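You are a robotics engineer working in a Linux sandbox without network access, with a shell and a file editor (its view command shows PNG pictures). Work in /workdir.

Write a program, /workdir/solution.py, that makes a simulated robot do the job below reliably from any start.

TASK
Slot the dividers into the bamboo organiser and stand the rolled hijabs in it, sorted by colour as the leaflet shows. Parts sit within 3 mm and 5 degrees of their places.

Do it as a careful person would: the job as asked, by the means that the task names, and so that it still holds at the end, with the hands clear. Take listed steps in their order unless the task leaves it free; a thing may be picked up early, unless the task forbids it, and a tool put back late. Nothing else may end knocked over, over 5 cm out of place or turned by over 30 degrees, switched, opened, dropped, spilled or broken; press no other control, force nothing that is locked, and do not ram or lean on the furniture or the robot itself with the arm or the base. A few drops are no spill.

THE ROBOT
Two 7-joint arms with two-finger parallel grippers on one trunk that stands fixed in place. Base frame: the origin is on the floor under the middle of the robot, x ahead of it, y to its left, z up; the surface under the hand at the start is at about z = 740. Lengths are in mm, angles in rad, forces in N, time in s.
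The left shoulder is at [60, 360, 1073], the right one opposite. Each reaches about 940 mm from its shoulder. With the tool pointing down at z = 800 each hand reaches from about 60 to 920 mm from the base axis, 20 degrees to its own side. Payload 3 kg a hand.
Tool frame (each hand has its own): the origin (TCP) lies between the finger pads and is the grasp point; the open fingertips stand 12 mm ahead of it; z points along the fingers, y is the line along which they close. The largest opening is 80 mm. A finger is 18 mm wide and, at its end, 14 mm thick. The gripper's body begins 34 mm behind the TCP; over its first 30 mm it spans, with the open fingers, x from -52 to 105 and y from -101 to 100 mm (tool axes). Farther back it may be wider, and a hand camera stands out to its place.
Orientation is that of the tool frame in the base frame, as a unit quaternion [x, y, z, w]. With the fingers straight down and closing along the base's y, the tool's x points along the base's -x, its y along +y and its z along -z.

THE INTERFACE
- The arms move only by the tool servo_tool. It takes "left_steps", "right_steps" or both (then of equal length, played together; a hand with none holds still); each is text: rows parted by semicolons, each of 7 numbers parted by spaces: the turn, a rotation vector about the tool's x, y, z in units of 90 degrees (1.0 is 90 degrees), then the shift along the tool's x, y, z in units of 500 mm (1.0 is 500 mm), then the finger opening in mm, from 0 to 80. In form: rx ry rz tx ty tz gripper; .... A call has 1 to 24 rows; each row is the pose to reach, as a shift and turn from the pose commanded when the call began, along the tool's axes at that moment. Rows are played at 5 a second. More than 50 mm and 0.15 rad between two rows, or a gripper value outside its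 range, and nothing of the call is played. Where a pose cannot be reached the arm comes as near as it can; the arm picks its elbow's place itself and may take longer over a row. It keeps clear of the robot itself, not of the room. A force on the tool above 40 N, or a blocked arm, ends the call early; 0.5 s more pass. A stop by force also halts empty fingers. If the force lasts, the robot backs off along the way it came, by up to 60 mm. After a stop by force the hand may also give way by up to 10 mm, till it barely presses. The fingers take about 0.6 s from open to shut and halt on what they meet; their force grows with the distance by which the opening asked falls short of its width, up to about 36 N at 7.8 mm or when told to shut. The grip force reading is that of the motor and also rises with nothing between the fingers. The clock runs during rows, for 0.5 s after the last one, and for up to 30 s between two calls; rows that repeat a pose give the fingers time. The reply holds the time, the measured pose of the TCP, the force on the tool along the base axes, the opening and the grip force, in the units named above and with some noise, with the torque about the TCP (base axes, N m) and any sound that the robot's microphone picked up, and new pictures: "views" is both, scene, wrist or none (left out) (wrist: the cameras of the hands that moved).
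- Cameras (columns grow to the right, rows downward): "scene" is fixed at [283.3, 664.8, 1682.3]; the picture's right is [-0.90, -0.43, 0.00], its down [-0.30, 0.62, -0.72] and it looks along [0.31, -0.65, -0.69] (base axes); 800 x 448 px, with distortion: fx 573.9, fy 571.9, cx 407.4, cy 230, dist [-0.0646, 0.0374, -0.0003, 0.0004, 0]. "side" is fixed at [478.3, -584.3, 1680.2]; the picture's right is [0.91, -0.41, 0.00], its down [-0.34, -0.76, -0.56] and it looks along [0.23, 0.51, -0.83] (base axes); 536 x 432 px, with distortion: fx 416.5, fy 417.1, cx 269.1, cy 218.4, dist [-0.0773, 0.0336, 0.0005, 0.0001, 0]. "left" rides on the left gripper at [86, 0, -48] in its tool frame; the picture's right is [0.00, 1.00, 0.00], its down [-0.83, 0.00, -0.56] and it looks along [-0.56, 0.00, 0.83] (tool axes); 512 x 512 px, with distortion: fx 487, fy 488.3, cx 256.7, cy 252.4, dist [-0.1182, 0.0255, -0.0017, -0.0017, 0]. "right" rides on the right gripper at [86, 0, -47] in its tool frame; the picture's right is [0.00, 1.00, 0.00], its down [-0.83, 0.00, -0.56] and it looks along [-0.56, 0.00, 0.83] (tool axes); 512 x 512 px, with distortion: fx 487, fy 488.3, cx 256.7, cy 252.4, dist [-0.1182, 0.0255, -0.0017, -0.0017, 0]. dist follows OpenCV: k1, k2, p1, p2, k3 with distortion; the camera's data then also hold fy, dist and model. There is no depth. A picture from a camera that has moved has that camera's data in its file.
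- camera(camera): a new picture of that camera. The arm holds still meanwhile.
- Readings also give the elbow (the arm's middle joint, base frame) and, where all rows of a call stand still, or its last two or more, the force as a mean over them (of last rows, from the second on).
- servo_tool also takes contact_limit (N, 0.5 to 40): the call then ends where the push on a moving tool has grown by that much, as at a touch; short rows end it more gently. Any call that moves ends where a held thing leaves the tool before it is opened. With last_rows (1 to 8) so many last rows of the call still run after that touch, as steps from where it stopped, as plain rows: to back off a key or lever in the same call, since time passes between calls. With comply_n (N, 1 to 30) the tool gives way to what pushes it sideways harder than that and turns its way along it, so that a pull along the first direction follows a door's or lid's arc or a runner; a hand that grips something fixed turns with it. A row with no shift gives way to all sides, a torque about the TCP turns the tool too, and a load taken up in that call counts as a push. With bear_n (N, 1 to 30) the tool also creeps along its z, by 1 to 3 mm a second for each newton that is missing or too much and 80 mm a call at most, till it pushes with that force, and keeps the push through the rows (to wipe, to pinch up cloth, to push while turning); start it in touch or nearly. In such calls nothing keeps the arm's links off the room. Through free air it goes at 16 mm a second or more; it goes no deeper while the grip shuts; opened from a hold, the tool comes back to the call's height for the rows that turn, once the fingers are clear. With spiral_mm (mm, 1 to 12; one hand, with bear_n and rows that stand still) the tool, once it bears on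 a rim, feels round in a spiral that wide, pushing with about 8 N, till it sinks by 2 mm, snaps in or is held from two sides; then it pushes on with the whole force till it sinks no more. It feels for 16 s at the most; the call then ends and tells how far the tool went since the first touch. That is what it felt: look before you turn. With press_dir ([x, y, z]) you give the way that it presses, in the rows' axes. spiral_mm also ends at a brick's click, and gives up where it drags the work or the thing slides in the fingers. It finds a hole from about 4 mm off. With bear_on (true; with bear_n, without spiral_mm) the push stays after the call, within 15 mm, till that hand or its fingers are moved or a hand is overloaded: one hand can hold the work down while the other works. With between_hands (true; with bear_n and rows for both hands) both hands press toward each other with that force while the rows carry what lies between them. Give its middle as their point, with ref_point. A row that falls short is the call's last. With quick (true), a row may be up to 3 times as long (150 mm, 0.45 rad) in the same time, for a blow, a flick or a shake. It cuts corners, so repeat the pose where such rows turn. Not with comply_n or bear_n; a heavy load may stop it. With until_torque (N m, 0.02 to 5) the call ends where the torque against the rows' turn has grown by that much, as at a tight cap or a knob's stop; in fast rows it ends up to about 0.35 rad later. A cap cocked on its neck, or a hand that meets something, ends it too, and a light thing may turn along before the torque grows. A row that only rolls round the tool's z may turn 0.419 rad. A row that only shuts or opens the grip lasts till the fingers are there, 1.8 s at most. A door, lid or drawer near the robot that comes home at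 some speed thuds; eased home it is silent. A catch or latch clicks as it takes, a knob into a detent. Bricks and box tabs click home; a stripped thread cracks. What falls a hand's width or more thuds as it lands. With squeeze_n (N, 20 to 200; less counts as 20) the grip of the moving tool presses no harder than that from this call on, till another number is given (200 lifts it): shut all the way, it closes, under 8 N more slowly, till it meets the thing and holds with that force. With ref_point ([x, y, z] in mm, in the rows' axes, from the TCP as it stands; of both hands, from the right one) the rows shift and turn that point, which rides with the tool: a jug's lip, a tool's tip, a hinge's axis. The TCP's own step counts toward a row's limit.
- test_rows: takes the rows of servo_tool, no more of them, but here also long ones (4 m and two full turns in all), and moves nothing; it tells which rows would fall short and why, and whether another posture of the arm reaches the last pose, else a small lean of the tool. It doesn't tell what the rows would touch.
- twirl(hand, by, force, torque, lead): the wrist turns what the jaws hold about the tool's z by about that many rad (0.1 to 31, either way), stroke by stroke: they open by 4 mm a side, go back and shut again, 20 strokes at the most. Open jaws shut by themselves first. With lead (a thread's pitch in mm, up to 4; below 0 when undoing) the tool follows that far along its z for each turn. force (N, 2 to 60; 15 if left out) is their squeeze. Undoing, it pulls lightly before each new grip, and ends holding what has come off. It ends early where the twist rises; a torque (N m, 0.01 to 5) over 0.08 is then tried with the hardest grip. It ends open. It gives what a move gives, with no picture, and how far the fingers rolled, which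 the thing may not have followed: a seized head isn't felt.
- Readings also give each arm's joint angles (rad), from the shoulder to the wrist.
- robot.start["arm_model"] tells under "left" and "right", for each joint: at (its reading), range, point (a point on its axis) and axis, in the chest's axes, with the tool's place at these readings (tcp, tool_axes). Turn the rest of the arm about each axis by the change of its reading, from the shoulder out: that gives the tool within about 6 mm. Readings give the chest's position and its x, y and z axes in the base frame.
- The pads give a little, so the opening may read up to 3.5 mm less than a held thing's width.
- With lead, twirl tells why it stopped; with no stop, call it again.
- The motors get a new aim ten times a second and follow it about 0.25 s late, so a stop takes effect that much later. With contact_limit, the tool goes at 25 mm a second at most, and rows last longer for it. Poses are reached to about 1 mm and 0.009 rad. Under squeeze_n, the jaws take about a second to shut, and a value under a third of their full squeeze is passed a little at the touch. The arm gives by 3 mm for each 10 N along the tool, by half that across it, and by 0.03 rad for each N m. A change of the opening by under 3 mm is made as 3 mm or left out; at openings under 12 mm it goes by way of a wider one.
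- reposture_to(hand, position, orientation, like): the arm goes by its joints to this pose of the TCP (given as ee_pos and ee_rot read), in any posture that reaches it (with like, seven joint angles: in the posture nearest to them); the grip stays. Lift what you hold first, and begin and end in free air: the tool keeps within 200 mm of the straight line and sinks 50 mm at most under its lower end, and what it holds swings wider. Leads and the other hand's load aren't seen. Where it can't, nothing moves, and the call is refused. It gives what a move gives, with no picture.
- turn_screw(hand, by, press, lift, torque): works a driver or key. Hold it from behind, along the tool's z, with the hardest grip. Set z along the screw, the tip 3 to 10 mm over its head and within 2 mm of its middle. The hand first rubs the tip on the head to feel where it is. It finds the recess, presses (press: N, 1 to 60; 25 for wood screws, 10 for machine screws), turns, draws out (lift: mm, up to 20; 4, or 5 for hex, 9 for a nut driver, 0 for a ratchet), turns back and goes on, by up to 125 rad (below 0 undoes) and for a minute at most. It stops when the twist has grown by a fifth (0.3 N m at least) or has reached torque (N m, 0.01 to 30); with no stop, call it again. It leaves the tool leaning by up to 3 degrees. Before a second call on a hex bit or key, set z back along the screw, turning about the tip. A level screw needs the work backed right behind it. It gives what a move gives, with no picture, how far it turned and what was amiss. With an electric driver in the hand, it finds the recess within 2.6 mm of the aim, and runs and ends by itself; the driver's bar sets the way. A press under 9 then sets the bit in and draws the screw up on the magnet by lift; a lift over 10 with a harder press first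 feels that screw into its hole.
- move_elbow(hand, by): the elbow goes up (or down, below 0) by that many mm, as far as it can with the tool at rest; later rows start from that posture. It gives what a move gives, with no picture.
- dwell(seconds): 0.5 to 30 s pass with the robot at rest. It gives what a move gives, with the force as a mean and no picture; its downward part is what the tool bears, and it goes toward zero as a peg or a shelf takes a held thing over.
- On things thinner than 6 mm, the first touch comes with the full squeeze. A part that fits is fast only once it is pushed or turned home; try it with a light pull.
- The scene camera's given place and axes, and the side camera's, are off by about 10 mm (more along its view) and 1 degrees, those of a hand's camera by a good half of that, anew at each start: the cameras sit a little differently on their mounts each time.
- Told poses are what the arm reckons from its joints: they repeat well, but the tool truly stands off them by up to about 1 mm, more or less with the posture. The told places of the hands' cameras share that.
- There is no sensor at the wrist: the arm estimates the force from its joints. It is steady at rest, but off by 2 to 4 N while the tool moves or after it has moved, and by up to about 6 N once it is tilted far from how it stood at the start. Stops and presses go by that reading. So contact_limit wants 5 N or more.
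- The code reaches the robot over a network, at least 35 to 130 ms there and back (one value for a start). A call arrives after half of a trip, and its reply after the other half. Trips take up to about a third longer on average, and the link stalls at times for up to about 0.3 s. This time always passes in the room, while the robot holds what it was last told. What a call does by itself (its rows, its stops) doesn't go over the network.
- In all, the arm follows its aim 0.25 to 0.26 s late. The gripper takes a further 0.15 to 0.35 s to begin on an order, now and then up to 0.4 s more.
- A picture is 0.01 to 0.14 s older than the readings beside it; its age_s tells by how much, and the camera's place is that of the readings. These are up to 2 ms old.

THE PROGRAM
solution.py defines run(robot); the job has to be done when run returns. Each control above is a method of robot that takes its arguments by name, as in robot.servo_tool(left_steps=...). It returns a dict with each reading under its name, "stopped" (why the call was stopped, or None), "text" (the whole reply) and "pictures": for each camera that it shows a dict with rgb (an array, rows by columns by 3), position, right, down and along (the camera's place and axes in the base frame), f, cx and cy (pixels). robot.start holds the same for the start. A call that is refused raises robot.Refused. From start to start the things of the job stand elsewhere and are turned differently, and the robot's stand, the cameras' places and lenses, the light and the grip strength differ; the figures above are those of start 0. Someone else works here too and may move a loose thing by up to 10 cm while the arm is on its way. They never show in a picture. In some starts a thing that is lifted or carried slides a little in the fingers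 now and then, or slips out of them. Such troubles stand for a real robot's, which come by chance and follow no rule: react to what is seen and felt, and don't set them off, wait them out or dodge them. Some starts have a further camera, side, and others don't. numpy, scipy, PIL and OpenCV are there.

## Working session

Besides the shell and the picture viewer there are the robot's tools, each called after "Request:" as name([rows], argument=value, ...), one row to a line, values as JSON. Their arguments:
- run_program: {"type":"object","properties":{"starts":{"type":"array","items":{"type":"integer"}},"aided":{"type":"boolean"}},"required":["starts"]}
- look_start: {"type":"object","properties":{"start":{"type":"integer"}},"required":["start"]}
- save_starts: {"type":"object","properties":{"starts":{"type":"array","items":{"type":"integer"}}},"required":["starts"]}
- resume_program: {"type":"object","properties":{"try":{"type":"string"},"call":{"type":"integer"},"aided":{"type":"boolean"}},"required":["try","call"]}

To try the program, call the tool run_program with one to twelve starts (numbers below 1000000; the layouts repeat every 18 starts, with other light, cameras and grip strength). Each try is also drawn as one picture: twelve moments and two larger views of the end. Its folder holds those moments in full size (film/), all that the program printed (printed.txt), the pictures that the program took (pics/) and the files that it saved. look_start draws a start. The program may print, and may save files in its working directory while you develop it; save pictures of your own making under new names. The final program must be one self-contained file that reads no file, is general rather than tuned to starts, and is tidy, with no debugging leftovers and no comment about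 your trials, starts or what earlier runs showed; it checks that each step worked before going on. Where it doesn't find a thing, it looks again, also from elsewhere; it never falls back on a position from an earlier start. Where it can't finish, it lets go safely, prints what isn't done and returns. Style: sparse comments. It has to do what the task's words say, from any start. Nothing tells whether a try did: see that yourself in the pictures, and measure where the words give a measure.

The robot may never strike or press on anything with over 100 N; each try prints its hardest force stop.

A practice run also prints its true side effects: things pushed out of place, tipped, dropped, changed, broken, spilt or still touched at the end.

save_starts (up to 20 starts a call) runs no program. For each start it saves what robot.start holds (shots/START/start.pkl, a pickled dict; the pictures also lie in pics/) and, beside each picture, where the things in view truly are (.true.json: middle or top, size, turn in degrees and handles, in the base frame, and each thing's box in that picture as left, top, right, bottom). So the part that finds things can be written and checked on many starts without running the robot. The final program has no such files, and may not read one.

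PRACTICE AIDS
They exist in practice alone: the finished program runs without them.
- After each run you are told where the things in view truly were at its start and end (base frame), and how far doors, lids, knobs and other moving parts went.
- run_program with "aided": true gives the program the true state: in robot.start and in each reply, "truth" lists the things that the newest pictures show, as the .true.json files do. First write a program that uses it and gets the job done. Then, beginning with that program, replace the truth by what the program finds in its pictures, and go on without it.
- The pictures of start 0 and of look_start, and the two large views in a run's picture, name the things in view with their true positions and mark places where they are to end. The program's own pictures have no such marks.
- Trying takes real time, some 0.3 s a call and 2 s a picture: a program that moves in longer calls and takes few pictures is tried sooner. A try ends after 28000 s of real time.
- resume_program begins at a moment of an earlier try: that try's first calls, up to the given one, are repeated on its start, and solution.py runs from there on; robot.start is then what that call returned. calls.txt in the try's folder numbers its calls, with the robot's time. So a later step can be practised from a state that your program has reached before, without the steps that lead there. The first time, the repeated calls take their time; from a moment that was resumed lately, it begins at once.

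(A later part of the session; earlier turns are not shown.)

```bash
cd /workdir; sed -n 420,1000p solution.py
```

```text
    for wide, used in ((15, whole), (6, views), (3, views)):
        grid = span(wide, wide / 10)
        for view, copy in zip(used, copies):
            search_edges([view], copy, {0: grid, 1: grid, 2: grid[::2] * (view in whole),
                                        5: span(wide / 500, wide / 1500)})
            fit_edges([view], copy, (3, 3, 3, 0.004, 0.004, 0.02))
        matches = [match_edges(view, copy, (), 2.5) for view, copy in zip(used, copies)]
        x = least_squares(gaps, x).x
        pose, mount = poses(x)
        for view, copy in zip(views, copies):
            view.pose, copy.pose = view.told @ mount, pose
    tray.pose = pose
    return mount, min((np.abs(edge_gaps(v, pose, m)) < 2).sum() / max(len(m[0]), 1) for v, m in zip(whole, matches))


# ---------------------------------------------------------------- finding things

def yellowness(rgb):
    return np.log((rgb[..., 0] + rgb[..., 1]) / 2 + 8) - np.log(rgb[..., 2] + 8)


def edge_vectors(rgb, blur):
    """A picture's edges as doubled-angle vectors, which near length 1 where they are strong."""
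    level = cv2.GaussianBlur(np.log(rgb + 30), (0, 0), blur)
    gx, gy = cv2.Sobel(level, cv2.CV_32F, 1, 0), cv2.Sobel(level, cv2.CV_32F, 0, 1)
    field = np.dstack([(gx * gx - gy * gy).sum(2), (2 * gx * gy).sum(2)])
    size = np.sqrt(np.linalg.norm(field, axis=2, keepdims=True)) + 1e-6
    return field / size / (size + 0.5)


def edge_field(views, xs, ys, blur, weight=lambda flat: 1):
    """The edges at the rim's height, averaged over the views."""
    total, count = np.zeros((len(ys), len(xs), 2), np.float32), np.zeros((len(ys), len(xs)), np.float32)
    for view in views:
        flat, valid = view.flatten(shift(z=RIM), xs, ys)
        total += edge_vectors(flat, blur) * (valid * weight(flat))[..., None]
        count += valid
    return total / np.maximum(count, 1.5 if len(views) > 1 else 1)[..., None]


def scan_lines(field, res, yaws, lines):
    """Best score and heading at each grid point for a pattern of (axis, along, across, half length, weight)."""
    h, w = field.shape[:2]
    size = int(np.hypot(h, w))
    best, best_yaw = np.full((h, w), -1, np.float32), np.zeros((h, w), np.float32)
    for yaw in yaws:
        M = cv2.getRotationMatrix2D((w / 2, h / 2), float(yaw), 1)
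        M[:, 2] += (size - w) / 2, (size - h) / 2
        double = np.radians(2 * yaw)
        turned = cv2.warpAffine(field @ np.float32([-np.cos(double), -np.sin(double)]), M, (size, size))
        score, sums = np.zeros_like(turned), {}
        for axis, along, across, half, weight in lines:
            if (axis, half) not in sums:
                n = 2 * int(half / res) + 1
                sums[axis, half] = cv2.blur(turned, (1, n) if axis else (n, 1)) * (-1 if axis else 1)
            move = (along, across) if axis else (across, along)
            score += weight * np.roll(sums[axis, half], [-int(round(v / res)) for v in move], (0, 1))
        score = cv2.warpAffine(score, M, (w, h), flags=cv2.INTER_LINEAR | cv2.WARP_INVERSE_MAP)
        best_yaw[score > best] = yaw
        best = np.maximum(best, score)
    return best, best_yaw


def find_tray(views):
    xs, ys = np.arange(200, 1000, 3.0), np.arange(-500, 500, 3.0)

    def wood(flat):
        return np.clip(3 * (cv2.dilate(yellowness(flat), np.ones((3, 3))) - 0.3), 0.1, 1)

    hx, hy = TRAY_HALF[:2] - WALL / 2
    lines = [(0, 0, s * hy, hx, 0.25) for s in (-1, 1)] + [(1, 0, s * hx, hy, 0.25) for s in (-1, 1)]
    field = cv2.GaussianBlur(edge_field(views, xs, ys, 0.5, wood), (0, 0), 1)
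    score, yaw = scan_lines(field, xs[1] - xs[0], np.arange(0, 180, 1.5), lines)
    i, j = np.unravel_index(score.argmax(), score.shape)
    return Tray(shift(xs[j], ys[i], TABLE + TRAY_HALF[2]) @ turn('z', yaw[i, j])), score[i, j]


def label_evidence(views, tray, others):
    """For the -y and the +y wall: how unlike bamboo the label's place is; None where unseen."""
    evidence = []
    for half_turn in (0, 180):
        wall = tray.pose @ turn('z', half_turn) @ shift(0, -TRAY_HALF[1] - 1, 3)
        patches = [carry(wall, [(x, 0, z) for x in xs for z in (-6, -3, 0, 3, 6)])
                   for xs in (range(-30, 31, 4), [*range(-90, -50, 4), *range(50, 90, 4)])]
        values = []
        for view in views:
            facing = unit(view.eye - wall[:3, 3]) @ -wall[:3, 1]
            seen = [p[view.sees(p, others)] for p in patches]
            if facing > 0.15 and min(map(len, seen)) > 25:
                label, beside = (np.median(yellowness(view.sample(view.project(p)))) for p in seen)
                values.append(beside - label)
        evidence.append(np.median(values) if values else None)
    return evidence


def guess_racked(views, is_long, taken):
    """Likely poses of dividers that stand across the table, by their top edges and then their whole outlines."""
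    xs, ys = np.arange(560, 1000, 1.0), np.arange(-480, 480, 1.0)
    model = Divider(np.eye(4), is_long)
    half = model.half[0]
    field = edge_field(views, xs, ys, 0.6)
    grid = np.stack([*np.meshgrid(xs, ys), np.full(field.shape[:2], RIM - 5)], -1)
    for solid in taken:
        field[solid.distance(grid) < 12] = 0
    lines = [(0, 0, s * 2, half - 2, 0.5) for s in (-1, 1)] + [(0, 0, s * 6, half - 2, -0.15) for s in (-1, 1)]
    lines += [(0, e * (half + 8), s * 2, 6, -0.05) for s in (-1, 1) for e in (-1, 1)]
    score, yaw = scan_lines(field, xs[1] - xs[0], np.arange(55, 126, 1.0), lines)
    peaks = np.argwhere(score == ndimage.maximum_filter(score, (31, 3)))
    fields = [cv2.GaussianBlur(edge_vectors(view.rgb, 0.8), (0, 0), 1) for view in views]
    guesses = []
    for i, j in sorted(peaks, key=lambda peak: -score[tuple(peak)])[:120]:
        pose = shift(xs[j], ys[i], RIM - model.half[2]) @ turn('z', yaw[i, j])
        slides, support = span(30, 1), 0
        for view, edges in zip(views, fields):
            points, tangents = model.edges(carry(inv(pose), view.eye))
            points = carry(pose, points + slides[:, None, None] * (1, 0, 0))
            support += edge_support(view, edges, points, tangents @ pose[:3, :3].T).mean(1)
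        guesses.append((support.max(), pose @ shift(slides[support.argmax()])))
    return sorted(guesses, key=lambda guess: -guess[0])


def find_racked(views, is_long, taken, others):
    """Dividers of one kind that stand across the table, clear of the taken places, the nearest first."""
    guesses, found = guess_racked(views, is_long, taken), []
    for _ in range(3):
        fits = []
        for pose in [p for _, p in guesses if all(d.distance(p[:3, 3]) > 20 for d in found)][:8]:
            divider = Divider(pose, is_long)
            search_edges(views, divider, {0: span(8, 1), 1: span(3, 0.5), 5: span(0.02, 0.01)}, others + found)
            share, visible = fit_edges(views, divider, FLAT, others + found)
            ends = carry(divider.pose, divider.half * [(-1, 0, 1), (1, 0, 1)])
            whole = np.any([view.inside(view.project(ends)) for view in views], 0).all()
            if share > 0.77 and visible > 80 and whole:
                fits.append((share * visible ** 0.5, divider))
        if not fits:
            break
        found.append(max(fits, key=lambda fit: fit[0])[1])
        found[-1].racked = True
    return sorted(found, key=lambda divider: divider.at[0])


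def spiral_match(flat, res):
    """How well each pixel of a flattened picture does as the middle of a roll's spiral."""
    grey = np.log(flat.mean(2) + 6)
    ripple = cv2.GaussianBlur(grey, (0, 0), 0.5 / res) - cv2.GaussianBlur(grey, (0, 0), 2.0 / res)
    typical = np.sqrt(cv2.GaussianBlur(ripple ** 2, (0, 0), 3.0 / res))
    ripple /= typical + 0.002
    x, y = np.meshgrid(span(20, res), span(20, res))
    radius = np.hypot(x, y)
    disc = (radius < 19.5) & (radius > 2)
    phase = 2 * np.pi * radius / SPIRAL_PITCH - np.arctan2(y, x)
    parts = [cv2.filter2D(ripple, -1, (disc * wave(phase) / disc.sum()).astype(np.float32))
             for wave in (np.cos, np.sin)]
    return np.hypot(*parts) * np.sqrt(2)


def shade(rgb):
    level = np.log(np.asarray(rgb, float) + 8)
    mean = level.mean(-1, keepdims=True)
    return np.concatenate([level - mean, mean / 4], -1)


def find_tops(view, z):
    """The spirals of standing rolls at about this height: (position, shade)."""
    corners = view.on_level([(0, 0), (511, 0), (0, 511), (511, 511)], z)[:, :2]
    low, high = np.clip([corners.min(0), corners.max(0)], view.eye[:2] - 450, view.eye[:2] + 450)
    res = 0.5 if view.eye[2] - z < 160 else 1.0
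    xs, ys = (np.arange(a - 20, b + 20, res) for a, b in zip(low, high))
    flat, valid = view.flatten(shift(z=z), xs, ys)
    n = int(15 / res)
    whole = ndimage.distance_transform_edt(np.pad(valid, 1))[1:-1, 1:-1] > n + 1
    match = spiral_match(flat, res)
    tops = []
    for i, j in np.argwhere((match == cv2.dilate(match, np.ones((3 * n, 3 * n)))) & (match * whole > 0.45)):
        near = match[i - 1:i + 2, j - 1:j + 2]
        di, dj = (0.5 * (a - c) / min(a - 2 * b + c, -1e-6) for a, b, c in (near[:, 1], near[1]))
        patch = flat[i - n:i + n + 1, j - n:j + n + 1].reshape(-1, 3)
        tops.append(((xs[j] + dj * res, ys[i] + di * res, z) - SPIRAL_BIAS, shade(patch.mean(0))))
    return tops


def find_leaflet(pairs):
    """The leaflet's leaning face as a slab, from its print seen in pairs of views."""
    sift, points = cv2.SIFT_create(1500), []
    for a, b in pairs:
        (keys_a, desc_a), (keys_b, desc_b) = (sift.detectAndCompute(v.rgb.mean(2).astype(np.uint8), None)
                                              for v in (a, b))
        if min(len(keys_a), len(keys_b)) < 2:
            continue
        for m, n in cv2.BFMatcher().knnMatch(desc_a, desc_b, 2):
            if m.distance < 0.75 * n.distance:
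                rays = np.c_[a.rays(keys_a[m.queryIdx].pt)[0], -b.rays(keys_b[m.trainIdx].pt)[0]]
                depth = np.linalg.lstsq(rays, b.eye - a.eye, rcond=None)[0]
                if np.linalg.norm(rays @ depth - b.eye + a.eye) < 2 and -rays[:, 0] @ rays[:, 1] < 0.99:
                    points.append(a.eye + depth[0] * rays[:, 0])
    points = np.array(points).reshape(-1, 3)
    points = points[(points[:, 2] > TABLE + 10) & (np.abs(points[:, 0] - 950) < 250)]
    if len(points) < 20:
        return None
    design = np.c_[np.ones(len(points)), points[:, 1], points[:, 2] - TABLE]
    best, random = np.zeros(len(points), bool), np.random.default_rng(0)
    for _ in range(400):
        three = random.choice(len(points), 3, replace=False)
        plane = np.linalg.lstsq(design[three], points[three, 0], rcond=None)[0]
        near = np.abs(design @ plane - points[:, 0]) < 2.5
        if abs(plane[1]) < 0.6 and 0.1 < plane[2] < 1.2 and near.sum() > best.sum():
            best = near
    if best.sum() < 20:
        return None
    foot, sideways, back = np.linalg.lstsq(design[best], points[best, 0], rcond=None)[0]
    pose = (shift(foot, 0, TABLE) @ turn('z', -np.degrees(np.arctan(sideways)))
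            @ turn('y', np.degrees(np.arctan(back / np.hypot(1, sideways)))) @ shift(50))
    return Solid(pose, (50, 1000, 400))


# ---------------------------------------------------------------- things that have fallen

def colour_share(view, typical):
    """For each pixel, how likely it is to show a small thing of this shade rather than the rest."""
    rgb = cv2.GaussianBlur(view.rgb, (0, 0), 1.5)
    colour = np.exp(typical[:3] + 4 * typical[3]) - 8
    light = (rgb.sum(2, keepdims=True) + 1) / colour.sum()
    tint = (shade(rgb) - shade(light * colour))[..., :3] @ np.array([[1, 1], [-1, 1], [0, -2]]) / [1.41, 2.45]
    miss = np.dstack([tint / 0.065, np.log(light) / 0.6 - 0.1])
    bins = tuple(np.clip(np.rint(2 * miss) + 10, 0, 20).astype(int).transpose(2, 0, 1))
    common = np.zeros((21, 21, 21))
    np.add.at(common, bins, 8 / light.size)
    common = ndimage.gaussian_filter(common, 0.8)[bins]
    fitting = np.exp(-(miss ** 2).sum(2) / 2) / 15.7
    return (fitting / (fitting + 5 * common + 0.002)).astype(np.float32)


def pointing(at, axis):
    """A pose with its z along the axis and its y level."""
    return (shift(*at) @ turn('z', np.degrees(np.arctan2(axis[1], axis[0])))
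            @ turn('y', np.degrees(np.arccos(np.clip(axis[2], -1, 1)))))


def guess_rolls(views, typical, others, near, count):
    """Likely poses of a roll of this shade, by the space that its colour fills in all the views."""
    step = 6.0
    axes = near[0] + span(250, step), near[1] + span(250, step), np.arange(TABLE - 9, TABLE + 190, step)
    grid = np.stack(np.meshgrid(*axes, indexing='ij'), -1)
    points = grid.reshape(-1, 3)
    total, seen_by = np.zeros(len(points)), np.zeros(len(points))
    for view in views:
        pixels = view.project(points)
        seen = view.inside(pixels)
        seen[seen] = view.sees(points[seen], others)
        share = view.sample(pixels.reshape(len(grid), -1, 2), colour_share(view, typical)).ravel()
        total += seen * np.log(share + 0.1)
        seen_by += seen
    filled = np.exp((total - 1.5) / (seen_by + 0.65)) - 0.1
    filled[np.min([points[:, 2] - TABLE] + [solid.distance(points) for solid in others], 0) < -1] = -0.15
    filled = filled.reshape(grid.shape[:3])
    blobs = ndimage.gaussian_filter(filled, 2.5)
    peaks = np.argwhere(blobs == ndimage.maximum_filter(blobs, 9))
    body = np.array([(r * np.cos(a + z), r * np.sin(a + z), z) for z in range(-42, 43, 7)
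                     for r, n in ((10, 3), (20, 7)) for a in np.arange(n) * 2 * np.pi / n])
    turns = [turn('z', yaw) @ turn('y', tilt) for tilt in range(0, 91, 15)
             for yaw in np.arange(0, 180 if tilt == 90 else 360, 15 / max(np.sin(np.radians(tilt)), 0.04))]
    moves = np.array(list(itertools.product(span(24, 6), repeat=3)))
    guesses = []
    for peak in sorted(peaks, key=lambda p: -blobs[tuple(p)])[:count]:
        scores = [ndimage.map_coordinates(filled, (peak + (moves[:, None] + carry(t, body)) / step).T, order=0).mean(0)
                  for t in turns]
        best, move = np.unravel_index(np.argmax(scores), np.shape(scores))
        guesses.append((np.max(scores), shift(*grid[tuple(peak)] + moves[move]) @ turns[best]))
    return sorted(guesses, key=lambda guess: -guess[0])


def fit_roll(views, pose, others):
    """The share of the outline borne out by a roll near this pose, and that roll."""
    roll = Roll(pose)
    for wide in (2, 1):
        grid, tilts = wide * span(6, 1.5), wide * span(0.12, 0.04)
        search_edges(views, roll, {0: grid, 1: grid, 2: grid, 3: tilts, 4: tilts}, others)
    share, visible = fit_edges(views, roll, (4, 4, 4, 0.08, 0.08, 0), others)
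    return share * min(1, visible / 150), roll


def top_evidence(views, roll):
    """Above 0 where the spirals show the roll's z end to be its top; the underside's winds the other way."""
    evidence = 0.0
    for view, (sign, flip) in itertools.product(views, ((1, 0), (-1, 180))):
        end = roll.pose @ turn('y', flip) @ shift(z=ROLL_HALF[2])
< truncated lines 287-289 >
...op, underside = (spiral_match(picture, 0.5)[48:65, 48:65].max() for picture in (flat, flat[::-1]))
            evidence += sign * (top - underside)
    return evidence


def find_fallen_roll(views, typical, others, near):
    fits = [(filled, *fit_roll(views, pose, others))
            for filled, pose in guess_rolls(views, typical, others, near, 4) if filled > 0.07]
    fits = [(filled + 2 * share, roll) for filled, share, roll in fits if filled + 2 * share > 1.3]
    if not fits:
        return None
    roll = max(fits, key=lambda fit: fit[0])[1]
    evidence = top_evidence(views, roll) + 0.03 * roll.pose[2, 2]
    roll.pose = pointing(roll.at, roll.pose[:3, 2] * (1 if evidence > 0 else -1))
    return roll


def edge_support(view, field, points, tangents):
    """How strong an edge runs along each point's tangent; a low constant outside the picture."""
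    pixels = view.project(points)
    x, y = np.moveaxis(unit(view.project(points + tangents) - pixels), -1, 0)
    seen = view.sample(pixels, field)
    return np.where(view.inside(pixels), seen[..., 0] * (y * y - x * x) - seen[..., 1] * 2 * x * y, 0.1)


def find_lines(views, fields, others):
    """Straight edges in space that the views agree on, and that belong to nothing known."""
    detector, fans, lines = cv2.createLineSegmentDetector(), [], []
    for view in views:
        found = [detector.detect(np.clip(picture, 0, 255).astype(np.uint8))[0]
                 for picture in (16 * np.sqrt(view.rgb.mean(2)), 90 + 130 * yellowness(view.rgb))]
        ends = np.vstack([f.reshape(-1, 2, 2) for f in found if f is not None] + [[[(0, 0), (99, 0)]]])
        fans.append(view.rays(ends[np.linalg.norm(ends[:, 0] - ends[:, 1], axis=1) > 50]).reshape(-1, 2, 3))
    for (a, fan_a), (b, fan_b) in itertools.permutations(zip(views, fans), 2):
        normal_a, normal_b = (unit(np.cross(fan[:, 0], fan[:, 1])) for fan in (fan_a, fan_b))
        depth = (normal_b @ (b.eye - a.eye))[:, None] / (np.einsum('bk,aek->abe', normal_b, fan_a) + 1e-9)
        ends = a.eye + fan_a[:, None] * depth[..., None]
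        sight, middle = unit(ends.mean(2) - b.eye), unit(fan_b.sum(1))
        lines.append(ends[(np.abs(normal_a @ normal_b.T) < 0.97) & (np.abs(ends[..., 2] - TABLE - 75) < 78).all(2)
                          & ((sight * middle).sum(2) > (fan_b[:, 0] * middle).sum(1))])
    lines = np.vstack(lines)
    length = np.linalg.norm(lines[:, 1] - lines[:, 0], axis=1)
    points = lines[:, :1] + (lines[:, 1:] - lines[:, :1]) * np.linspace(0.05, 0.95, 12)[:, None]
    tangents = unit(lines[:, 1:] - lines[:, :1])
    score = np.mean([edge_support(v, f, points, tangents).mean(1) for v, f in zip(views, fields)], 0)
    known = np.min([solid.distance(points) for solid in others], 0).max(1) < 2.5
    score *= np.sqrt(length) * (length < 265) * ~known
    chosen = []
    while len(chosen) < 40 and len(score) and score.max() > 0:
        best = score.argmax()
        chosen.append(lines[best])
        off = np.linalg.norm(np.cross(lines - lines[best, 0], tangents[best]), axis=2).max(1)
        score[(off < 3.5) & (np.linalg.norm((lines - lines[best]).mean(1), axis=1) < 130)] = 0
    return chosen


def guess_dividers(views, is_long, others):
    """Likely poses of a divider, each swung about a line in space as its long edge."""
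    fields = [cv2.GaussianBlur(edge_vectors(view.rgb, 0.8), (0, 0), 1.5) for view in views]
    model = Divider(np.eye(4), is_long)
    hx, _, hz = model.half
    swings, slides = np.radians(np.arange(0, 360, 4.0)), span(hx, 2.0)
    guesses = []
    for a, b in find_lines(views, fields, others):
        x = unit(b - a)
        level = unit(np.cross(x, (0.01, 0, 1)))
        across = np.cos(swings)[:, None] * level + np.sin(swings)[:, None] * np.cross(x, level)

        def support(along, out, tangents):
            points = (a + b) / 2 + along[:, None, None] * x + out[:, None] * across[:, None, None]
            return np.mean([edge_support(v, f, points, tangents) for v, f in zip(views, fields)], 0)

        along = span(2 * hx + 4, 2.0)
        edges = ndimage.uniform_filter1d(support(along, np.array([0, 2 * hz]), x).mean(2), int(hx), axis=1)
        ribs = support(along, np.arange(6, 2 * hz, 9), across[:, None, None])

        def at(values, offset):
            return values[:, np.searchsorted(along, slides + offset - 1)]

        score = at(edges, 0) + (at(ribs.mean(2), -hx) + at(ribs.mean(2), hx)) / 2
        notches = [np.mean([at(half.mean(2), n + side) for n in model.notches for side in (-2, 2)], 0)
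                   for half in (ribs[..., :3], ribs[..., 3:])]
        score = score + 0.7 * np.array(notches)
        far, swing, slide = np.unravel_index(score.argmax(), score.shape)
        z = across[swing] * model.notched_edge * (1 if far else -1)
        pose = shift(*(a + b) / 2 + slides[slide] * x + hz * across[swing])
        pose[:3, :3] = np.c_[x, np.cross(z, x), z]
        guesses.append((score.max(), pose))
    return sorted(guesses, key=lambda guess: -guess[0])


def fit_divider(views, pose, is_long, others):
    """The share of the outline borne out by a divider near this pose, and that divider."""
    divider = Divider(pose, is_long)
    search_edges(views, divider, {1: span(4, 1), 2: span(4, 1), 3: span(0.12, 0.04),
                                  4: span(0.03, 0.01), 5: span(0.03, 0.01)}, others)
    search_edges(views, divider, {0: span(8, 0.5)}, others)
    share, visible = fit_edges(views, divider, (3, 3, 3, 0.08, 0.03, 0.03), others)
    return share * min(1, visible / 200), divider


def plain_face(views, divider, others):
    """Whether the views show, where this divider would be, a face that isn't bamboo."""
    hx = divider.half[0]
    points = carry(divider.pose, list(itertools.product(np.linspace(10 - hx, hx - 10, 14), [0], (-20, -7, 7, 20))))
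    colours = np.vstack([view.sample(view.project(points))[view.sees(points, others)] for view in views])
    return len(colours) > 40 and np.percentile(yellowness(colours), 65) < 0.55


def find_fallen_divider(views, is_long, others):
    poses = []
    for _, pose in guess_dividers(views, is_long, others):
        if (len(poses) < 10 and all(apart(pose, p)[0] > 4 or abs(pose[:3, 2] @ p[:3, 2]) < 0.99 for p in poses)
                and plain_face(views, Divider(pose, is_long), others)):
            poses.append(pose)
    fits = [fit_divider(views, pose @ turn('x', flip), is_long, others) for pose in poses for flip in (0, 180)]
    fits = [fit for fit in fits if fit[0] > 0.76 and plain_face(views, fit[1], others)]
    return max(fits, key=lambda fit: fit[0])[1] if fits else None


# ---------------------------------------------------------------- the arms

FLIP = np.diag([-1.0, 1.0, -1.0, 1.0])


def tool(at, yaw=0.0, pitch=0.0, lean=0.0):
    """Fingers down; pitch tips them away from the camera, lean towards one finger."""
    return shift(*at) @ turn('z', yaw) @ turn('x', lean) @ turn('y', -pitch) @ FLIP


def hand_points(opening):
    """Points over the fingers, and over the hand's lower surface and the wrist, in the tool frame."""
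    def patch(xs, ys, zs):
        return np.array(list(itertools.product(xs, ys, zs)), float)

    across = np.linspace(-1, 1, 5)
    inner = opening / 2
    fingers = np.vstack([patch(9.5 * across, [inner, inner + 7, inner + 14], [12, 4, -4]),
                         patch(11 * across[::2], [inner + 20], [-12]),
                         patch(11 * across[::2], [inner + 26], [-21])])
    body = np.vstack([patch(18 * across, np.linspace(-92, 92, 19), [-33]),
                      patch(21 * across, [-102, 102], [-43, -62]),
                      patch([-24, 24], np.linspace(-100, 100, 11), [-62]),
                      patch([-52, -40, -29], [-22, 0, 22], [-39]),
                      patch([-52], [-22, 0, 22], [-60, -82]),
                      patch([92], [-13, 0, 13], [-41]), patch([73], [-13, 13], [-54]),
                      patch([112], [-13, 13], [-64]),
                      patch([-42, 42], [-42, 42], [-110, -160, -210, -260])])
    return np.vstack([fingers, fingers * [1, -1, 1]]), body


def finger_solids(pose, opening):
    return [Solid(pose @ shift(0, s * (opening / 2 + out), z), half)
            for s in (-1, 1) for out, z, half in ((8, 3, (10, 8, 10)), (14, -20, (13, 13, 15)))]


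def hand_solids(pose, opening):
    return finger_solids(pose, opening) + [
        Solid(pose @ shift(z=-66), (26, 102, 33)), Solid(pose @ shift(-35, 0, -70), (18, 23, 32)),
        Solid(pose @ shift(72, 0, -72), (42, 18, 32)), Solid(pose @ shift(z=-190), (58, 58, 92), True)]


class Trouble(Exception):
    """A step didn't work out; it may be tried again."""


class Dropped(Trouble):
    def __init__(self, thing):
        super().__init__('it slipped out of the fingers')
        self.thing = thing


class Arm:
    def __init__(self, robot, name):
        self.robot, self.name = robot, name
        self.side = 1 if name == 'left' else -1
        self.home = tool((520, self.side * 490, 1080))
        self.base, self.mount, self.bias = np.eye(4), np.eye(4), np.zeros(3)
        self.held = self.in_hand = self.held_width = self.came_from = None
        self.sightings = []
        model = robot.start['arm_model'][name]
        chest = shift(*robot.start['chest position'])
        chest[:3, :3] = np.array(robot.start['chest axes']).T
        joints = carry(chest, model['point'])
        self.shoulder = joints[0]
        self.span = np.linalg.norm(joints[3] - joints[0]) + np.linalg.norm(joints[5] - joints[3])
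        self.read(robot.start)
        wrist = carry(inv(self.pose), joints[5])
        self.wrist_back, self.wrist_out = -wrist[2], np.hypot(wrist[0], wrist[1])
        self.aim = self.pose
        self.grip = min(self.opening, 80.0)
        self.camera = inv(self.pose) @ View(self.picture()).told

    def read(self, reply):
        self.reply = reply
        self.reading = shift(*reply[self.name + '_ee_pos'])
        self.reading[:3, :3] = Rotation.from_quat(reply[self.name + '_ee_rot']).as_matrix()
        self.pose = self.base @ shift(*self.bias) @ self.reading
        self.opening = reply[self.name + '_gripper_width']

    def picture(self):
        return self.robot.camera(camera=self.name)['pictures'][self.name]

    def roll(self, pose):
        """The wrist's last joint at this pose, in degrees."""
        out = pose[:3, 3] - self.wrist_back * pose[:3, 2] - self.shoulder
        bearing = np.degrees(np.arctan2(out @ pose[:3, 1], -out @ pose[:3, 0]))
        return wrap(45 - self.side * bearing) - 45

    def spare_reach(self, pose):
        """By how many mm the arm could stretch further; below 0 the pose is out of reach."""
        out = pose[:3, 3] - self.wrist_back * pose[:3, 2] - self.shoulder
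        axial = out @ pose[:3, 2]
        stretch = np.hypot(axial, np.sqrt(max(out @ out - axial ** 2, 0)) - self.wrist_out)
        if not -195 < self.roll(pose) < 108:
            return -100.0
        return min(self.span - stretch, stretch - 250)

    def wrists(self, pose):
        """Where the middle of the wrist may be at this pose, as the elbow swings."""
        x, y, _ = carry(inv(pose), self.shoulder)
        angles = np.arctan2(y, x) + np.array([-0.6, 0, 0.6])
        return carry(pose, np.c_[self.wrist_out * np.cos(angles), self.wrist_out * np.sin(angles),
                                 np.full(3, -self.wrist_back)])

    def between(self, a, b, step):
        """Poses from a to b; the hand turns the way round that the wrist allows."""
        def yaw(pose):
            level = pose[:3, :3] @ FLIP[:3, :3]
            return np.degrees(np.arctan2(level[1, 0] - level[0, 1], level[0, 0] + level[1, 1]))

        swing = wrap(yaw(b) - yaw(a))
        swing += 360 * round((self.side * (self.roll(b) - self.roll(a)) - swing) / 360)
        rest = Rotation.from_matrix(a[:3, :3].T @ turn('z', -swing)[:3, :3] @ b[:3, :3]).as_rotvec()
        angle = np.hypot(np.radians(swing), np.linalg.norm(rest))
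        n = int(max(1, np.ceil(np.linalg.norm(b[:3, 3] - a[:3, 3]) / step), np.ceil(angle / 0.125)))
        poses = []
        for k in np.arange(1, n + 1) / n:
            pose = turn('z', k * swing) @ a @ twist([0, 0, 0, *(k * rest)])
            pose[:3, 3] = a[:3, 3] + k * (b[:3, 3] - a[:3, 3])
            if angle > 0.25:
                lack = min(self.spare_reach(a), self.spare_reach(b), 15) - self.spare_reach(pose)
                pose[:2, 3] += unit((self.shoulder - pose[:3, 3])[:2]) * np.clip(1.3 * lack, 0, 40)
            poses.append(pose)
        return poses

    def rows(self, poses):
        steps = [untwist(inv(self.aim) @ pose) for pose in poses]
        return ';'.join(' '.join('%.6f' % v for v in (*(s[3:] / (np.pi / 2)), *(s[:3] / 500), self.grip))
                        for s in steps)

    def move(self, *stops, grip=None, step=45.0, rest=0, **options):
        """Goes through the given poses; False where the arm was stopped or fell short."""
        if grip is not None:
            self.grip = float(np.clip(grip, 0, 80))
        poses = [self.aim]
        for stop in stops:
            poses += self.between(poses[-1], stop, step)
        poses = poses[1:] + [poses[-1]] * (rest if stops else max(rest, 1))
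        may_correct = bool(stops) and not options
        while poses:
            batch, poses = poses[:22], poses[22:]
            self.read(self.robot.servo_tool(**{self.name + '_steps': self.rows(batch)}, **options))
            miss = apart(self.pose, batch[-1])
            stopped = self.reply['stopped'] or ''
            pressed = np.linalg.norm(self.reply[self.name + '_ft_force']) > 12
            arrived = (not stopped and 'short by' not in self.reply['text']
                       and miss[0] < (8 if pressed else 25) and miss[1] < 5)
            self.aim = batch[-1] if arrived and miss[0] < 4 else self.pose
            if self.held and ('left the tool' in stopped or self.opening < self.held_width - 2.5):
                self.held.pose = self.pose @ self.in_hand
                lost, self.held = self.held, None
                raise Dropped(lost)
            if not arrived:
                return False
            if miss[0] >= 4 and not pressed and (poses or may_correct):
                may_correct, poses = may_correct and bool(poses), batch[-1:] * 2 + poses
        return True

    def settle(self, pose, within=0.4):
        """Works off what the arm's last move fell short of this pose."""
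        for _ in range(3):
            if np.linalg.norm((pose - self.pose)[:2, 3]) < within:
                break
            self.aim = self.pose
            self.move(pose, rest=1)

    def rebase(self, offset, views):
        """Shifts this arm's reckoning, and its views, to agree with the other arm's."""
        change = shift(*offset)
        self.base, self.aim, self.pose = (change @ pose for pose in (self.base, self.aim, self.pose))
        for view in views:
            view.pose = change @ view.pose
```

```bash
cd /workdir; sed -n 1000,1480p solution.py
```

```text
            view.pose = change @ view.pose

    def take(self, thing):
        self.held, self.in_hand, self.held_width = thing, inv(self.pose) @ thing.pose, self.opening
        self.came_from = thing.pose

    def release(self, opening):
        self.held.pose = self.pose @ self.in_hand
        self.held = None
        self.move(grip=opening)

    def ease(self):
        """Lifts an elbow that has drifted sideways, before the shoulder winds up."""
        if 0.6 < abs(self.reply[self.name + '_joint angles'][2]) < 1.55:
            self.read(self.robot.move_elbow(hand=self.name, by=200))

    def look(self):
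        view = View(self.picture())
        self.sightings.append((self.reading, view.told))
        view.pose = self.base @ view.told @ self.mount
        view.tool = self.base @ view.told @ inv(self.camera)
        view.blockers = finger_solids(view.tool, self.opening)
        self.aim = self.pose = view.tool
        if self.held:
            self.held.pose = view.tool @ self.in_hand
        return view

    def align_readings(self):
        """Tells the camera's place on the hand from the steady error in the tool's readings."""
        tools, cameras = (np.array(poses) for poses in zip(*self.sightings))
        design = [np.c_[pose[:3, :3], np.eye(3)] for pose in tools] + [np.c_[np.zeros((3, 3)), 0.2 * np.eye(3)]]
        x = np.linalg.lstsq(np.vstack(design), np.r_[(cameras - tools)[:, :3, 3].ravel(), 0, 0, 0], rcond=None)[0]
        self.camera[:3, :3] = Rotation.from_matrix((inv(tools) @ cameras)[:, :3, :3]).mean().as_matrix()
        self.camera[:3, 3], self.bias = x[:3], x[3:]

    def aimed(self, target, distance, yaw, pitch):
        pose = tool((0, 0, 0), yaw, pitch)
        camera = pose @ self.camera
        pose[:3, 3] = target - distance * camera[:3, 2] - camera[:3, 3]
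        return pose

    def viewpoint(self, target, distance, yaw=0.0, pitch=-15.0):
        """A pose within reach, as like the wished one as may be, whose camera looks at the target."""
        for dyaw, dpitch in sorted(itertools.product(range(-90, 91, 15), range(-10, 46, 5)),
                                   key=lambda d: abs(d[0]) / 4 + abs(d[1])):
            pose = self.aimed(target, distance, yaw + dyaw, pitch + dpitch)
            if self.spare_reach(pose) > 15 and pose[2, 3] > TRAVEL - 20:
                return pose
        return None


# ---------------------------------------------------------------- what is known of the table

def shows_tops(view, tops):
    """Whether a roll's spiral at each of these points could be made out."""
    sight = view.eye - tops
    whole = [view.sees(tops + corner) for corner in itertools.product((-21, 21), (-21, 21), (0,))]
    return np.all(whole, 0) & (np.linalg.norm(sight, axis=1) < 450) & (unit(sight)[:, 2] > 0.7)


def clearance(points, solids):
    return min([points[:, 2].min() - TABLE] + [solid.distance(points).min() for solid in solids])


class Scene:
    def __init__(self):
        self.tray = self.leaflet = None
        self.rolls, self.spare, self.lying = [], [], []
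        self.last_seen, self.strays, self.lost_dividers = {}, {}, []
        self.shades = {colour: shade(rgb) for colour, rgb in COLOURS.items()}
        self.pictures = 0

    def roll(self, colour):
        return next((roll for roll in self.rolls if roll.colour == colour), None)

    def loose(self, but=()):
        return [thing for thing in self.rolls + self.spare + self.lying if thing not in but]

    def solids(self, but=()):
        return self.tray.parts() + self.loose(but) + ([self.leaflet] if self.leaflet else [])

    def room(self, pose, opening, but=(), touch=0):
        """The least gap between the hand at this pose and anything else; the last mm of the fingers may touch."""
        fingers, body = hand_points(opening)
        points = carry(pose, np.vstack([fingers - (0, 0, touch), body]))
        within = 140 if slant(pose) < 15 else 260
        return clearance(points, [s for s in self.solids(but) if s.distance(pose[:3, 3]) < within])

    def free_spots(self, near, margin):
        """Places on the table that are this far from everything, the handiest first."""
        far_side = min([self.tray.at[0] + 60] + [d.at[0] - 90 for d in self.spare])
        spots = np.array([(x, y, TABLE + 30) for x in np.arange(330, far_side, 20) for y in range(-380, 281, 20)])
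        gaps = np.min([solid.distance(spots) for solid in self.solids()], 0)
        spots = spots[gaps > min(margin, gaps.max() - 8)] - (0, 0, 30)
        return sorted(spots, key=lambda p: np.linalg.norm(p - near) / 4 + np.linalg.norm(p - self.tray.at))

    def forget(self, thing):
        for things in (self.rolls, self.spare, self.lying):
            things[:] = [other for other in things if other is not thing]

    def lose(self, thing):
        """Notes that a thing is somewhere near its last place, in a pose that has yet to be seen."""
        self.forget(thing)
        if isinstance(thing, Roll):
            self.strays[thing.colour] = thing.at
        else:
            self.lost_dividers.append(thing.at)

    def fit(self, divider, groove):
        """Notes that the divider last lost has turned up in this groove."""
        self.lost_dividers.pop()
        self.tray.dividers.append((groove, divider.half))

    def over_tray(self, divider):
        return any(self.tray.covers(p, -WALL) for p in carry(divider.pose, divider.half * list(
            itertools.product(np.linspace(-1, 1, 9), [0], (-1, 1)))))

    def note_rolls(self, view):
        self.pictures += 1
        for top, colour in find_tops(view, RIM + 31):
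            z = TABLE + 2 * ROLL_HALF[2] + FLOOR * self.tray.covers(top)
            top = view.eye + (top - view.eye) * (view.eye[2] - z) / (view.eye[2] - top[2])
            roll = next((r for r in self.rolls if np.linalg.norm(r.top - top) < 22
                         and np.linalg.norm(np.median(r.shades, 0) - colour) < 0.25), None)
            if roll is None:
                roll = Roll(np.eye(4))
                self.rolls.append(roll)
            roll.pose, roll.seen_in = shift(*top) @ shift(z=-ROLL_HALF[2]), self.pictures
            roll.shades.append(colour)
            roll.trail.append(top)
        self.rolls = [roll for roll in self.rolls
                      if roll.seen_in == self.pictures or not shows_tops(view, roll.top[None])[0]]
        self.name_rolls()

    def name_rolls(self):
        if self.rolls:
            shades = np.array([np.median(roll.shades, 0) for roll in self.rolls])
            cost = ((shades[:, None] - shade(list(COLOURS.values()))) ** 2).sum(2)
            cost += np.array([[0.03 * np.tanh((self.pictures - roll.seen_in) / 5)] for roll in self.rolls])
            names = dict(zip(*linear_sum_assignment(cost)))
            for i, roll in enumerate(self.rolls):
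                roll.colour = list(COLOURS)[names[i]] if i in names else None
                self.last_seen[roll.colour], self.shades[roll.colour] = roll.at, shades[i]

    def sight_tray(self, view, guess=None, slack=FLAT):
        """Where a picture of the whole tray shows it; None if it isn't near the guess."""
        tray = Tray(self.tray.pose if guess is None else guess)
        search_edges([view], tray, {0: span(6, 1), 1: span(6, 1), 5: span(0.02, 0.01)}, self.loose())
        share, visible = fit_edges([view], tray, slack, self.loose())
        return tray.pose if share > 0.7 and visible > 100 else None

    def move_tray(self, pose):
        for roll in self.rolls:
            if self.tray.covers(roll.at) and roll.at[2] < RIM:
                roll.pose = pose @ inv(self.tray.pose) @ roll.pose
        self.tray.pose = pose

    def refine_tray(self, view):
        """Takes what a close view of part of the rim adds; False if it gainsays the tray's place."""
        tray = Tray(self.tray.pose)
        share, visible = fit_edges([view], tray, (1.5, 1.5, 0, 0, 0, 0.002), self.loose(), reaches=(7, 3))
        if share > 0.7 and visible > 25:
            self.move_tray(tray.pose)
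        return share > 0.4 or visible < 40

    def seated(self, views, is_long, groove):
        """The divider that these views show right down in this groove, if there is one."""
        seat = self.tray.pose @ groove
        divider, others = Divider(seat, is_long), self.solids()
        search_edges(views, divider, {1: span(2, 0.5), 2: span(16, 0.5), 4: span(0.06, 0.01)}, others)
        share, visible = fit_edges(views, divider, (0, 2, 5, 0, 0.05, 0.01), others, reaches=(5, 2.5))
        off = np.abs(untwist(inv(seat) @ divider.pose))
        down = off[2] + 0.6 * divider.half[0] * off[4] < 2.4 and off[1] < 2.6
        return divider if down and share > 0.65 and visible > 40 else None

    def anchor(self, view):
        """Corrects the view so that it shows the tray just where it is held to be."""
        pose = self.sight_tray(view, slack=(3, 3, 2, 0.004, 0.004, 0.02))
        if pose is None or apart(pose, self.tray.pose)[0] > 6:
            return False
        view.pose = self.tray.pose @ inv(pose) @ view.pose
        return True


# ---------------------------------------------------------------- the job

GROOVES = ([(True, shift(0, y, FLOOR + LONG_HALF[2] - TRAY_HALF[2])) for y in LONG_GROOVES]
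           + [(False, shift(x, 0, FLOOR + SHORT_HALF[2] - TRAY_HALF[2]) @ turn('z', 90)) for x in SHORT_GROOVES])
CELLS = {colour: shift(x, y, FLOOR + ROLL_HALF[2] - TRAY_HALF[2])
         for row, y in zip(PLAN, (64.3, 0, -64.3)) for colour, x in zip(row, (-96.3, -32, 32, 96.3))}
NO_PLAN = (np.inf, None, None, None)
ATTEMPTS = 8


def face_holds(divider, pitches):
    """Ways to hold a divider by its faces at the top edge, each with its drawback."""
    offsets = (0, 16, -16, 32, -32, 48, -48, 80, -80) if divider.is_long else (0, 16, -16, 48, -48, 62, -62)
    return [(abs(offset) / 25 + abs(pitch) / 5 + (divider.is_long and offset == 0), tool((offset, 0, 28), yaw, pitch))
            for yaw, pitch, offset in itertools.product((0, 180), pitches, offsets)]


def leaned(divider, hold, lean, above=0.0):
    """The hand astride the standing divider, and once the grip has tipped it on its foot."""
    foot = shift(z=-divider.half[2])
    grasp = divider.pose @ foot @ turn('x', lean) @ inv(foot) @ hold
    straddle = grasp.copy()
    straddle[:3, 3] = (divider.pose @ shift(z=above) @ hold)[:3, 3]
    return straddle, grasp


def resting(hold):
    """How a roll in this hold can be put on the table: the angle it is tipped by, and its pose over the spot."""
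    tipped = 90 * int(np.searchsorted((50, 140), slant(hold)))
    return tipped, shift(z=ROLL_HALF[0 if tipped == 90 else 2]) @ turn('y', tipped)


def fallen_holds(roll):
    """Ways to hold a fallen roll from which it can be put down, each with its drawback."""
    fingers, body = hand_points(66)
    holds = []
    for angle, along, facing in itertools.product(range(0, 181, 15), (34, 29, 15, 0, -15, -29, -34), (0, 180)):
        hold = tool((0, 0, along), 0, angle) @ turn('z', facing)
        if (Roll(inv(hold)).distance(body).min() > 2
                and carry(resting(hold)[1] @ hold, np.vstack([fingers, body]))[:, 2].min() > 4):
            drawback = angle / 25 if angle < 50 else 6 + abs(along) / 30 + 6 * (angle > 140)
            holds += [(drawback + 2 * (abs(along) > 30), turn('z', spin) @ hold) for spin in range(0, 360, 20)]
    return [(drawback, hold) for drawback, hold in holds if slant(roll.pose @ hold) < 50]


def require(condition, trouble):
    if not condition:
        raise Trouble(trouble)


class Job:
    def __init__(self, robot):
        self.arms = [Arm(robot, 'left'), Arm(robot, 'right')]
        self.scene = Scene()
        self.awkward = []

    # moving about

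    def other(self, arm):
        return self.arms[arm is self.arms[0]]

    def nearer(self, point):
        return self.arms[int(point[1] < 0)]

    def holder(self):
        return next((arm for arm in self.arms if arm.held), None)

    def shun(self, arm, pose, trouble):
        """Gives up a step, and makes later plans avoid this pose."""
        self.awkward.append((arm, pose))
        raise Trouble(trouble)

    def reach(self, arm, *stops, goal=None, **options):
        if not arm.move(*stops, **options):
            self.shun(arm, stops[-1] if goal is None else goal, 'the %s hand was held up' % arm.name)

    def travel(self, arm, pose, grip=None, height=TRAVEL, goal=None):
        stops = [pose]
        if np.linalg.norm(pose[:2, 3] - arm.aim[:2, 3]) > 15 or apart(arm.aim, pose)[1] > 12:
            stops = [at_height(p, height) for p in (arm.aim, pose) if p[2, 3] < height - 5] + stops
        self.reach(arm, *stops, goal=goal, grip=grip, rest=1)
        if not arm.held:
            arm.ease()

    def park(self, arm):
        if apart(arm.aim, arm.home)[0] > 10:
            self.travel(arm, arm.home)

    def view(self, arm, target, distance, yaw=0.0, pitch=-15.0):
        pose = arm.viewpoint(np.array(target, float), distance, yaw, pitch)
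        if pose is not None:
            self.park(self.other(arm))
            self.travel(arm, pose, None if arm.held else 80)
        return arm.look()

    def cost(self, arm, pose, opening, but=(), touch=0):
        """How awkward it is for the arm to come down to this pose; inf where it can't."""
        way = [backed(pose, by) for by in ((0,) if slant(pose) < 20 else (0, 25, 50, 75))]
        reach = min(arm.spare_reach(p) for p in (pose, way[-1], at_height(way[-1], max(TRAVEL, pose[2, 3]))))
        if reach < 4 or slant(pose) > 52:
            return np.inf
        room = min(self.scene.room(p, opening, but, touch) for p in way)
        if slant(pose) > 20:
            room = min(room, clearance(arm.wrists(pose), self.scene.solids(but)) - 88)
        failures = sum(a is arm and np.linalg.norm(p[:2, 3] - pose[:2, 3]) < 20 and apart(p, pose)[1] < 7
                       for a, p in self.awkward)
        return np.inf if room < 3 else 20 / reach + 15 / room + abs(arm.roll(pose) + 20) / 150 + 3 * failures

    def lay(self, arm, place):
        """Lowers the held thing until it rests at this place, lets go and backs off."""
        thing, hand = arm.held, place @ inv(arm.in_hand)
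        self.park(self.other(arm))
        self.travel(arm, raised(hand, 35), goal=hand)
        for _ in range(2):
            if arm.pose[2, 3] > hand[2, 3] + 6:
                arm.move(raised(hand, -5), step=3, contact_limit=8)
        arm.release(arm.opening + 16)
        self.scene.lose(thing)
        self.reach(arm, backed(arm.aim, 50), step=12)

    # finding things

    def calibrate(self, arm):
        s = arm.side
        for x, y in ((600, 30 * s), (600, -120 * s), (500, 120 * s), (700, 0), (600, 30 * s)):
            first = self.view(arm, (x, y, RIM), 440, 0, -12)
            tray, score = find_tray([first])
            if score < 0.25:
                continue
            views = [self.view(arm, (*tray.at[:2], RIM), 340, s * yaw, pitch)
                     for yaw, pitch in ((55, -15), (0, 8), (-60, -20), (-125, -5))]
            mount, share = calibrate(views, [first], tray)
            if share > 0.8:
                arm.mount = mount
                return tray, [first] + views
        raise Trouble("the organiser wasn't found")

    def survey(self):
        scene = self.scene = Scene()
        views, pairs = [], []
        for arm in self.arms:
            tray, seen = self.calibrate(arm)
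            if scene.tray and np.linalg.norm(scene.tray.at - tray.at) < 8:
                arm.rebase(scene.tray.at - tray.at, seen)
            else:
                scene.tray = tray
            x, y = tray.at[:2]
            pairs.append([self.view(arm, (x + 215, y + arm.side * out, RIM), 330, 0, 0) for out in (30, 150)])
            seen += pairs[-1] + [self.view(arm, (x + ahead, y + arm.side * 255, RIM + 28), 370, 0, -22)
                                 for ahead in (110, -130)]
            arm.align_readings()
            for view in seen:
                scene.note_rolls(view)
            views += seen
        front, back = (e or 0.0 for e in label_evidence(views, scene.tray, scene.rolls))
        require(abs(front - back) > 0.15, "the organiser's label wasn't made out")
        if back > front:
            scene.tray.pose = scene.tray.pose @ turn('z', 180)
        scene.leaflet = find_leaflet(pairs)
        require(scene.leaflet, "the leaflet wasn't found")
        scene.spare = find_racked(pairs[0] + pairs[1], True, [scene.tray, scene.leaflet], scene.solids())
        self.sweep(lambda: len(scene.rolls) >= len(CELLS), scene.tray.at, views)

    def sweep(self, done, near, seen=()):
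        """Looks over the table for standing rolls from one place outwards, until done() holds."""
        spots = np.array([(x, y, RIM + 28) for x in range(260, 901, 40) for y in range(-500, 461, 40)], float)
        spots = spots[self.scene.leaflet.distance(spots) > 60]
        spots = spots[np.argsort(np.linalg.norm(spots - near, axis=1))]
        for view in seen:
            spots = spots[~shows_tops(view, spots)]
        while len(spots) and not done():
            target = spots[np.linalg.norm(spots - spots[0], axis=1) < 130].mean(0)
            view = self.view(self.nearer(target), target, 370, 0, -25)
            self.scene.note_rolls(view)
            spots = spots[1:][~shows_tops(view, spots[1:])]

    def look_round(self, at):
        arm = self.nearer(at)
        views = [self.view(arm, (*at[:2], TABLE + 45), 380, arm.side * yaw, pitch)
                 for yaw, pitch in ((60, 0), (0, -28), (-15, 5), (-85, 0), (-150, -5))]
        for view in views:
            self.scene.note_rolls(view)
        return views

    def search(self, find, near):
        """Looks round one place after another, from this one outwards, till find(views, place) gives a thing."""
        places = [np.array([x, y, RIM]) for x in (380, 700) for y in (-340, -50, 240)]
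        for place in [near] + sorted(places, key=lambda p: np.linalg.norm(p - near)):
            thing = find(self.look_round(place), place)
            if thing and np.linalg.norm((thing.at - place)[:2]) > 100:
                thing = find(self.look_round(thing.at), thing.at)
            if thing:
                return thing
        raise Trouble("it wasn't found")

    def overlook_tray(self, arm):
        """A view of the tray from above, wherever it has got to."""
        scene = self.scene
        for yaw in (0, 40, -40):
            view = self.view(arm, scene.tray.at + (12, 0, TRAY_HALF[2]), 330, yaw, -25)
            pose = scene.sight_tray(view)
            if pose is not None:
                scene.move_tray(pose)
                return view
            wide = self.view(arm, (*scene.tray.at[:2], RIM), 480, yaw, -25)
            guess = find_tray([wide])[0].pose
            if guess[:3, 0] @ scene.tray.pose[:3, 0] < 0:
                guess = guess @ turn('z', 180)
            pose = scene.sight_tray(wide, guess)
            if pose is not None:
                scene.move_tray(pose)
        raise Trouble("the organiser wasn't found")

    def find_divider(self, is_long):
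        """The nearest divider of this kind in its rack, freshly measured."""
        scene = self.scene
        x, y = scene.tray.at[:2]
        known = sorted((d.at for d in scene.spare if d.is_long == is_long), key=lambda at: at[0])
        side = 1 if is_long else -1
        targets = known[:1] + [(x + 200, y + side * out, RIM - 29) for out in (140, 0, 280, -140, -280)]
        rest = [d for d in scene.spare if d.is_long != is_long]

        def look(at, distance=300, pitch=0):
            view = self.view(self.nearer(at), at, distance, 0, pitch)
            scene.note_rolls(view)
            return find_racked([view], is_long, [scene.tray, scene.leaflet] + rest, scene.tray.parts() + scene.rolls)

        for target, stance in itertools.product(targets, ((), (380, -12))):
            found = look(target, *stance)
            if found and np.linalg.norm(found[0].at - target) > 45:
                found = look(found[0].at) or found
            if found:
                scene.spare = rest + found
                return found[0]
        scene.spare = rest
        scene.lost_dividers.append(np.array(targets[0]))
        raise Trouble("it wasn't found")

    def find_lost_divider(self, is_long, groove):
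        """The divider last lost, however it lies, and whether it is down in this groove."""
        scene = self.scene
        scene.lying, seated = [], []

        def find(views, place):
            seated[:] = [scene.seated(views, is_long, groove)]
            return seated[0] or find_fallen_divider(views, is_long, scene.solids())

        divider = self.search(find, scene.lost_dividers.pop())
        scene.lost_dividers.append(divider.at)
        return divider, divider is seated[0]

    def find_roll(self, colour):
        """The standing roll of this colour; one that has fallen is stood up first."""
        scene = self.scene

        def find(views, place):
            roll = scene.roll(colour)
            if roll and roll.stands and top_evidence(views, roll) > 0:
                return roll
            scene.rolls = [r for r in scene.rolls if r.colour not in (colour, None)]
            return find_fallen_roll(views, typical, scene.solids(), place)

        typical = scene.shades[colour]
        if colour not in scene.strays:
            near = scene.last_seen.get(colour, scene.tray.at)
            self.sweep(lambda: scene.roll(colour), near)
            if scene.roll(colour):
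                return scene.roll(colour)
            scene.strays[colour] = near
        for _ in range(8):
            scene.forget(scene.roll(colour))
            scene.lying = [thing for thing in scene.lying if getattr(thing, 'colour', None) != colour]
            roll = self.search(find, scene.strays[colour])
            if roll in scene.rolls:
                del scene.strays[colour]
                return roll
            roll.colour, scene.strays[colour] = colour, roll.at
            scene.lying.append(roll)
            self.turn_up(roll)
        raise Trouble("it won't stand")

    def make_room(self, thing, plan):
        """Moves the standing roll that most hinders plan(ignored things); False if no rolls are to blame."""
        near = [roll for roll in self.scene.rolls if thing.distance(roll.top) < 150]
        free = [roll for roll in near if self.plan_roll(roll, None)[1]]
        if not free or plan(near)[1] is None:
            return False
        self.clear_away(min(free, key=lambda roll: (plan([roll])[0], thing.distance(roll.top))).colour, thing)
        return True

    # dividers

    def plan_seat(self, arm, divider, hold, groove, but=()):
        """The cost of the better way round to put a held divider in, and that place in the tray."""
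        places = [groove @ turn('z', flip) for flip in (0, 180)]
        costs = [self.cost(arm, self.scene.tray.pose @ place @ hold, 18, [divider, *but]) for place in places]
        return min(costs), places[int(np.argmin(costs))]
```

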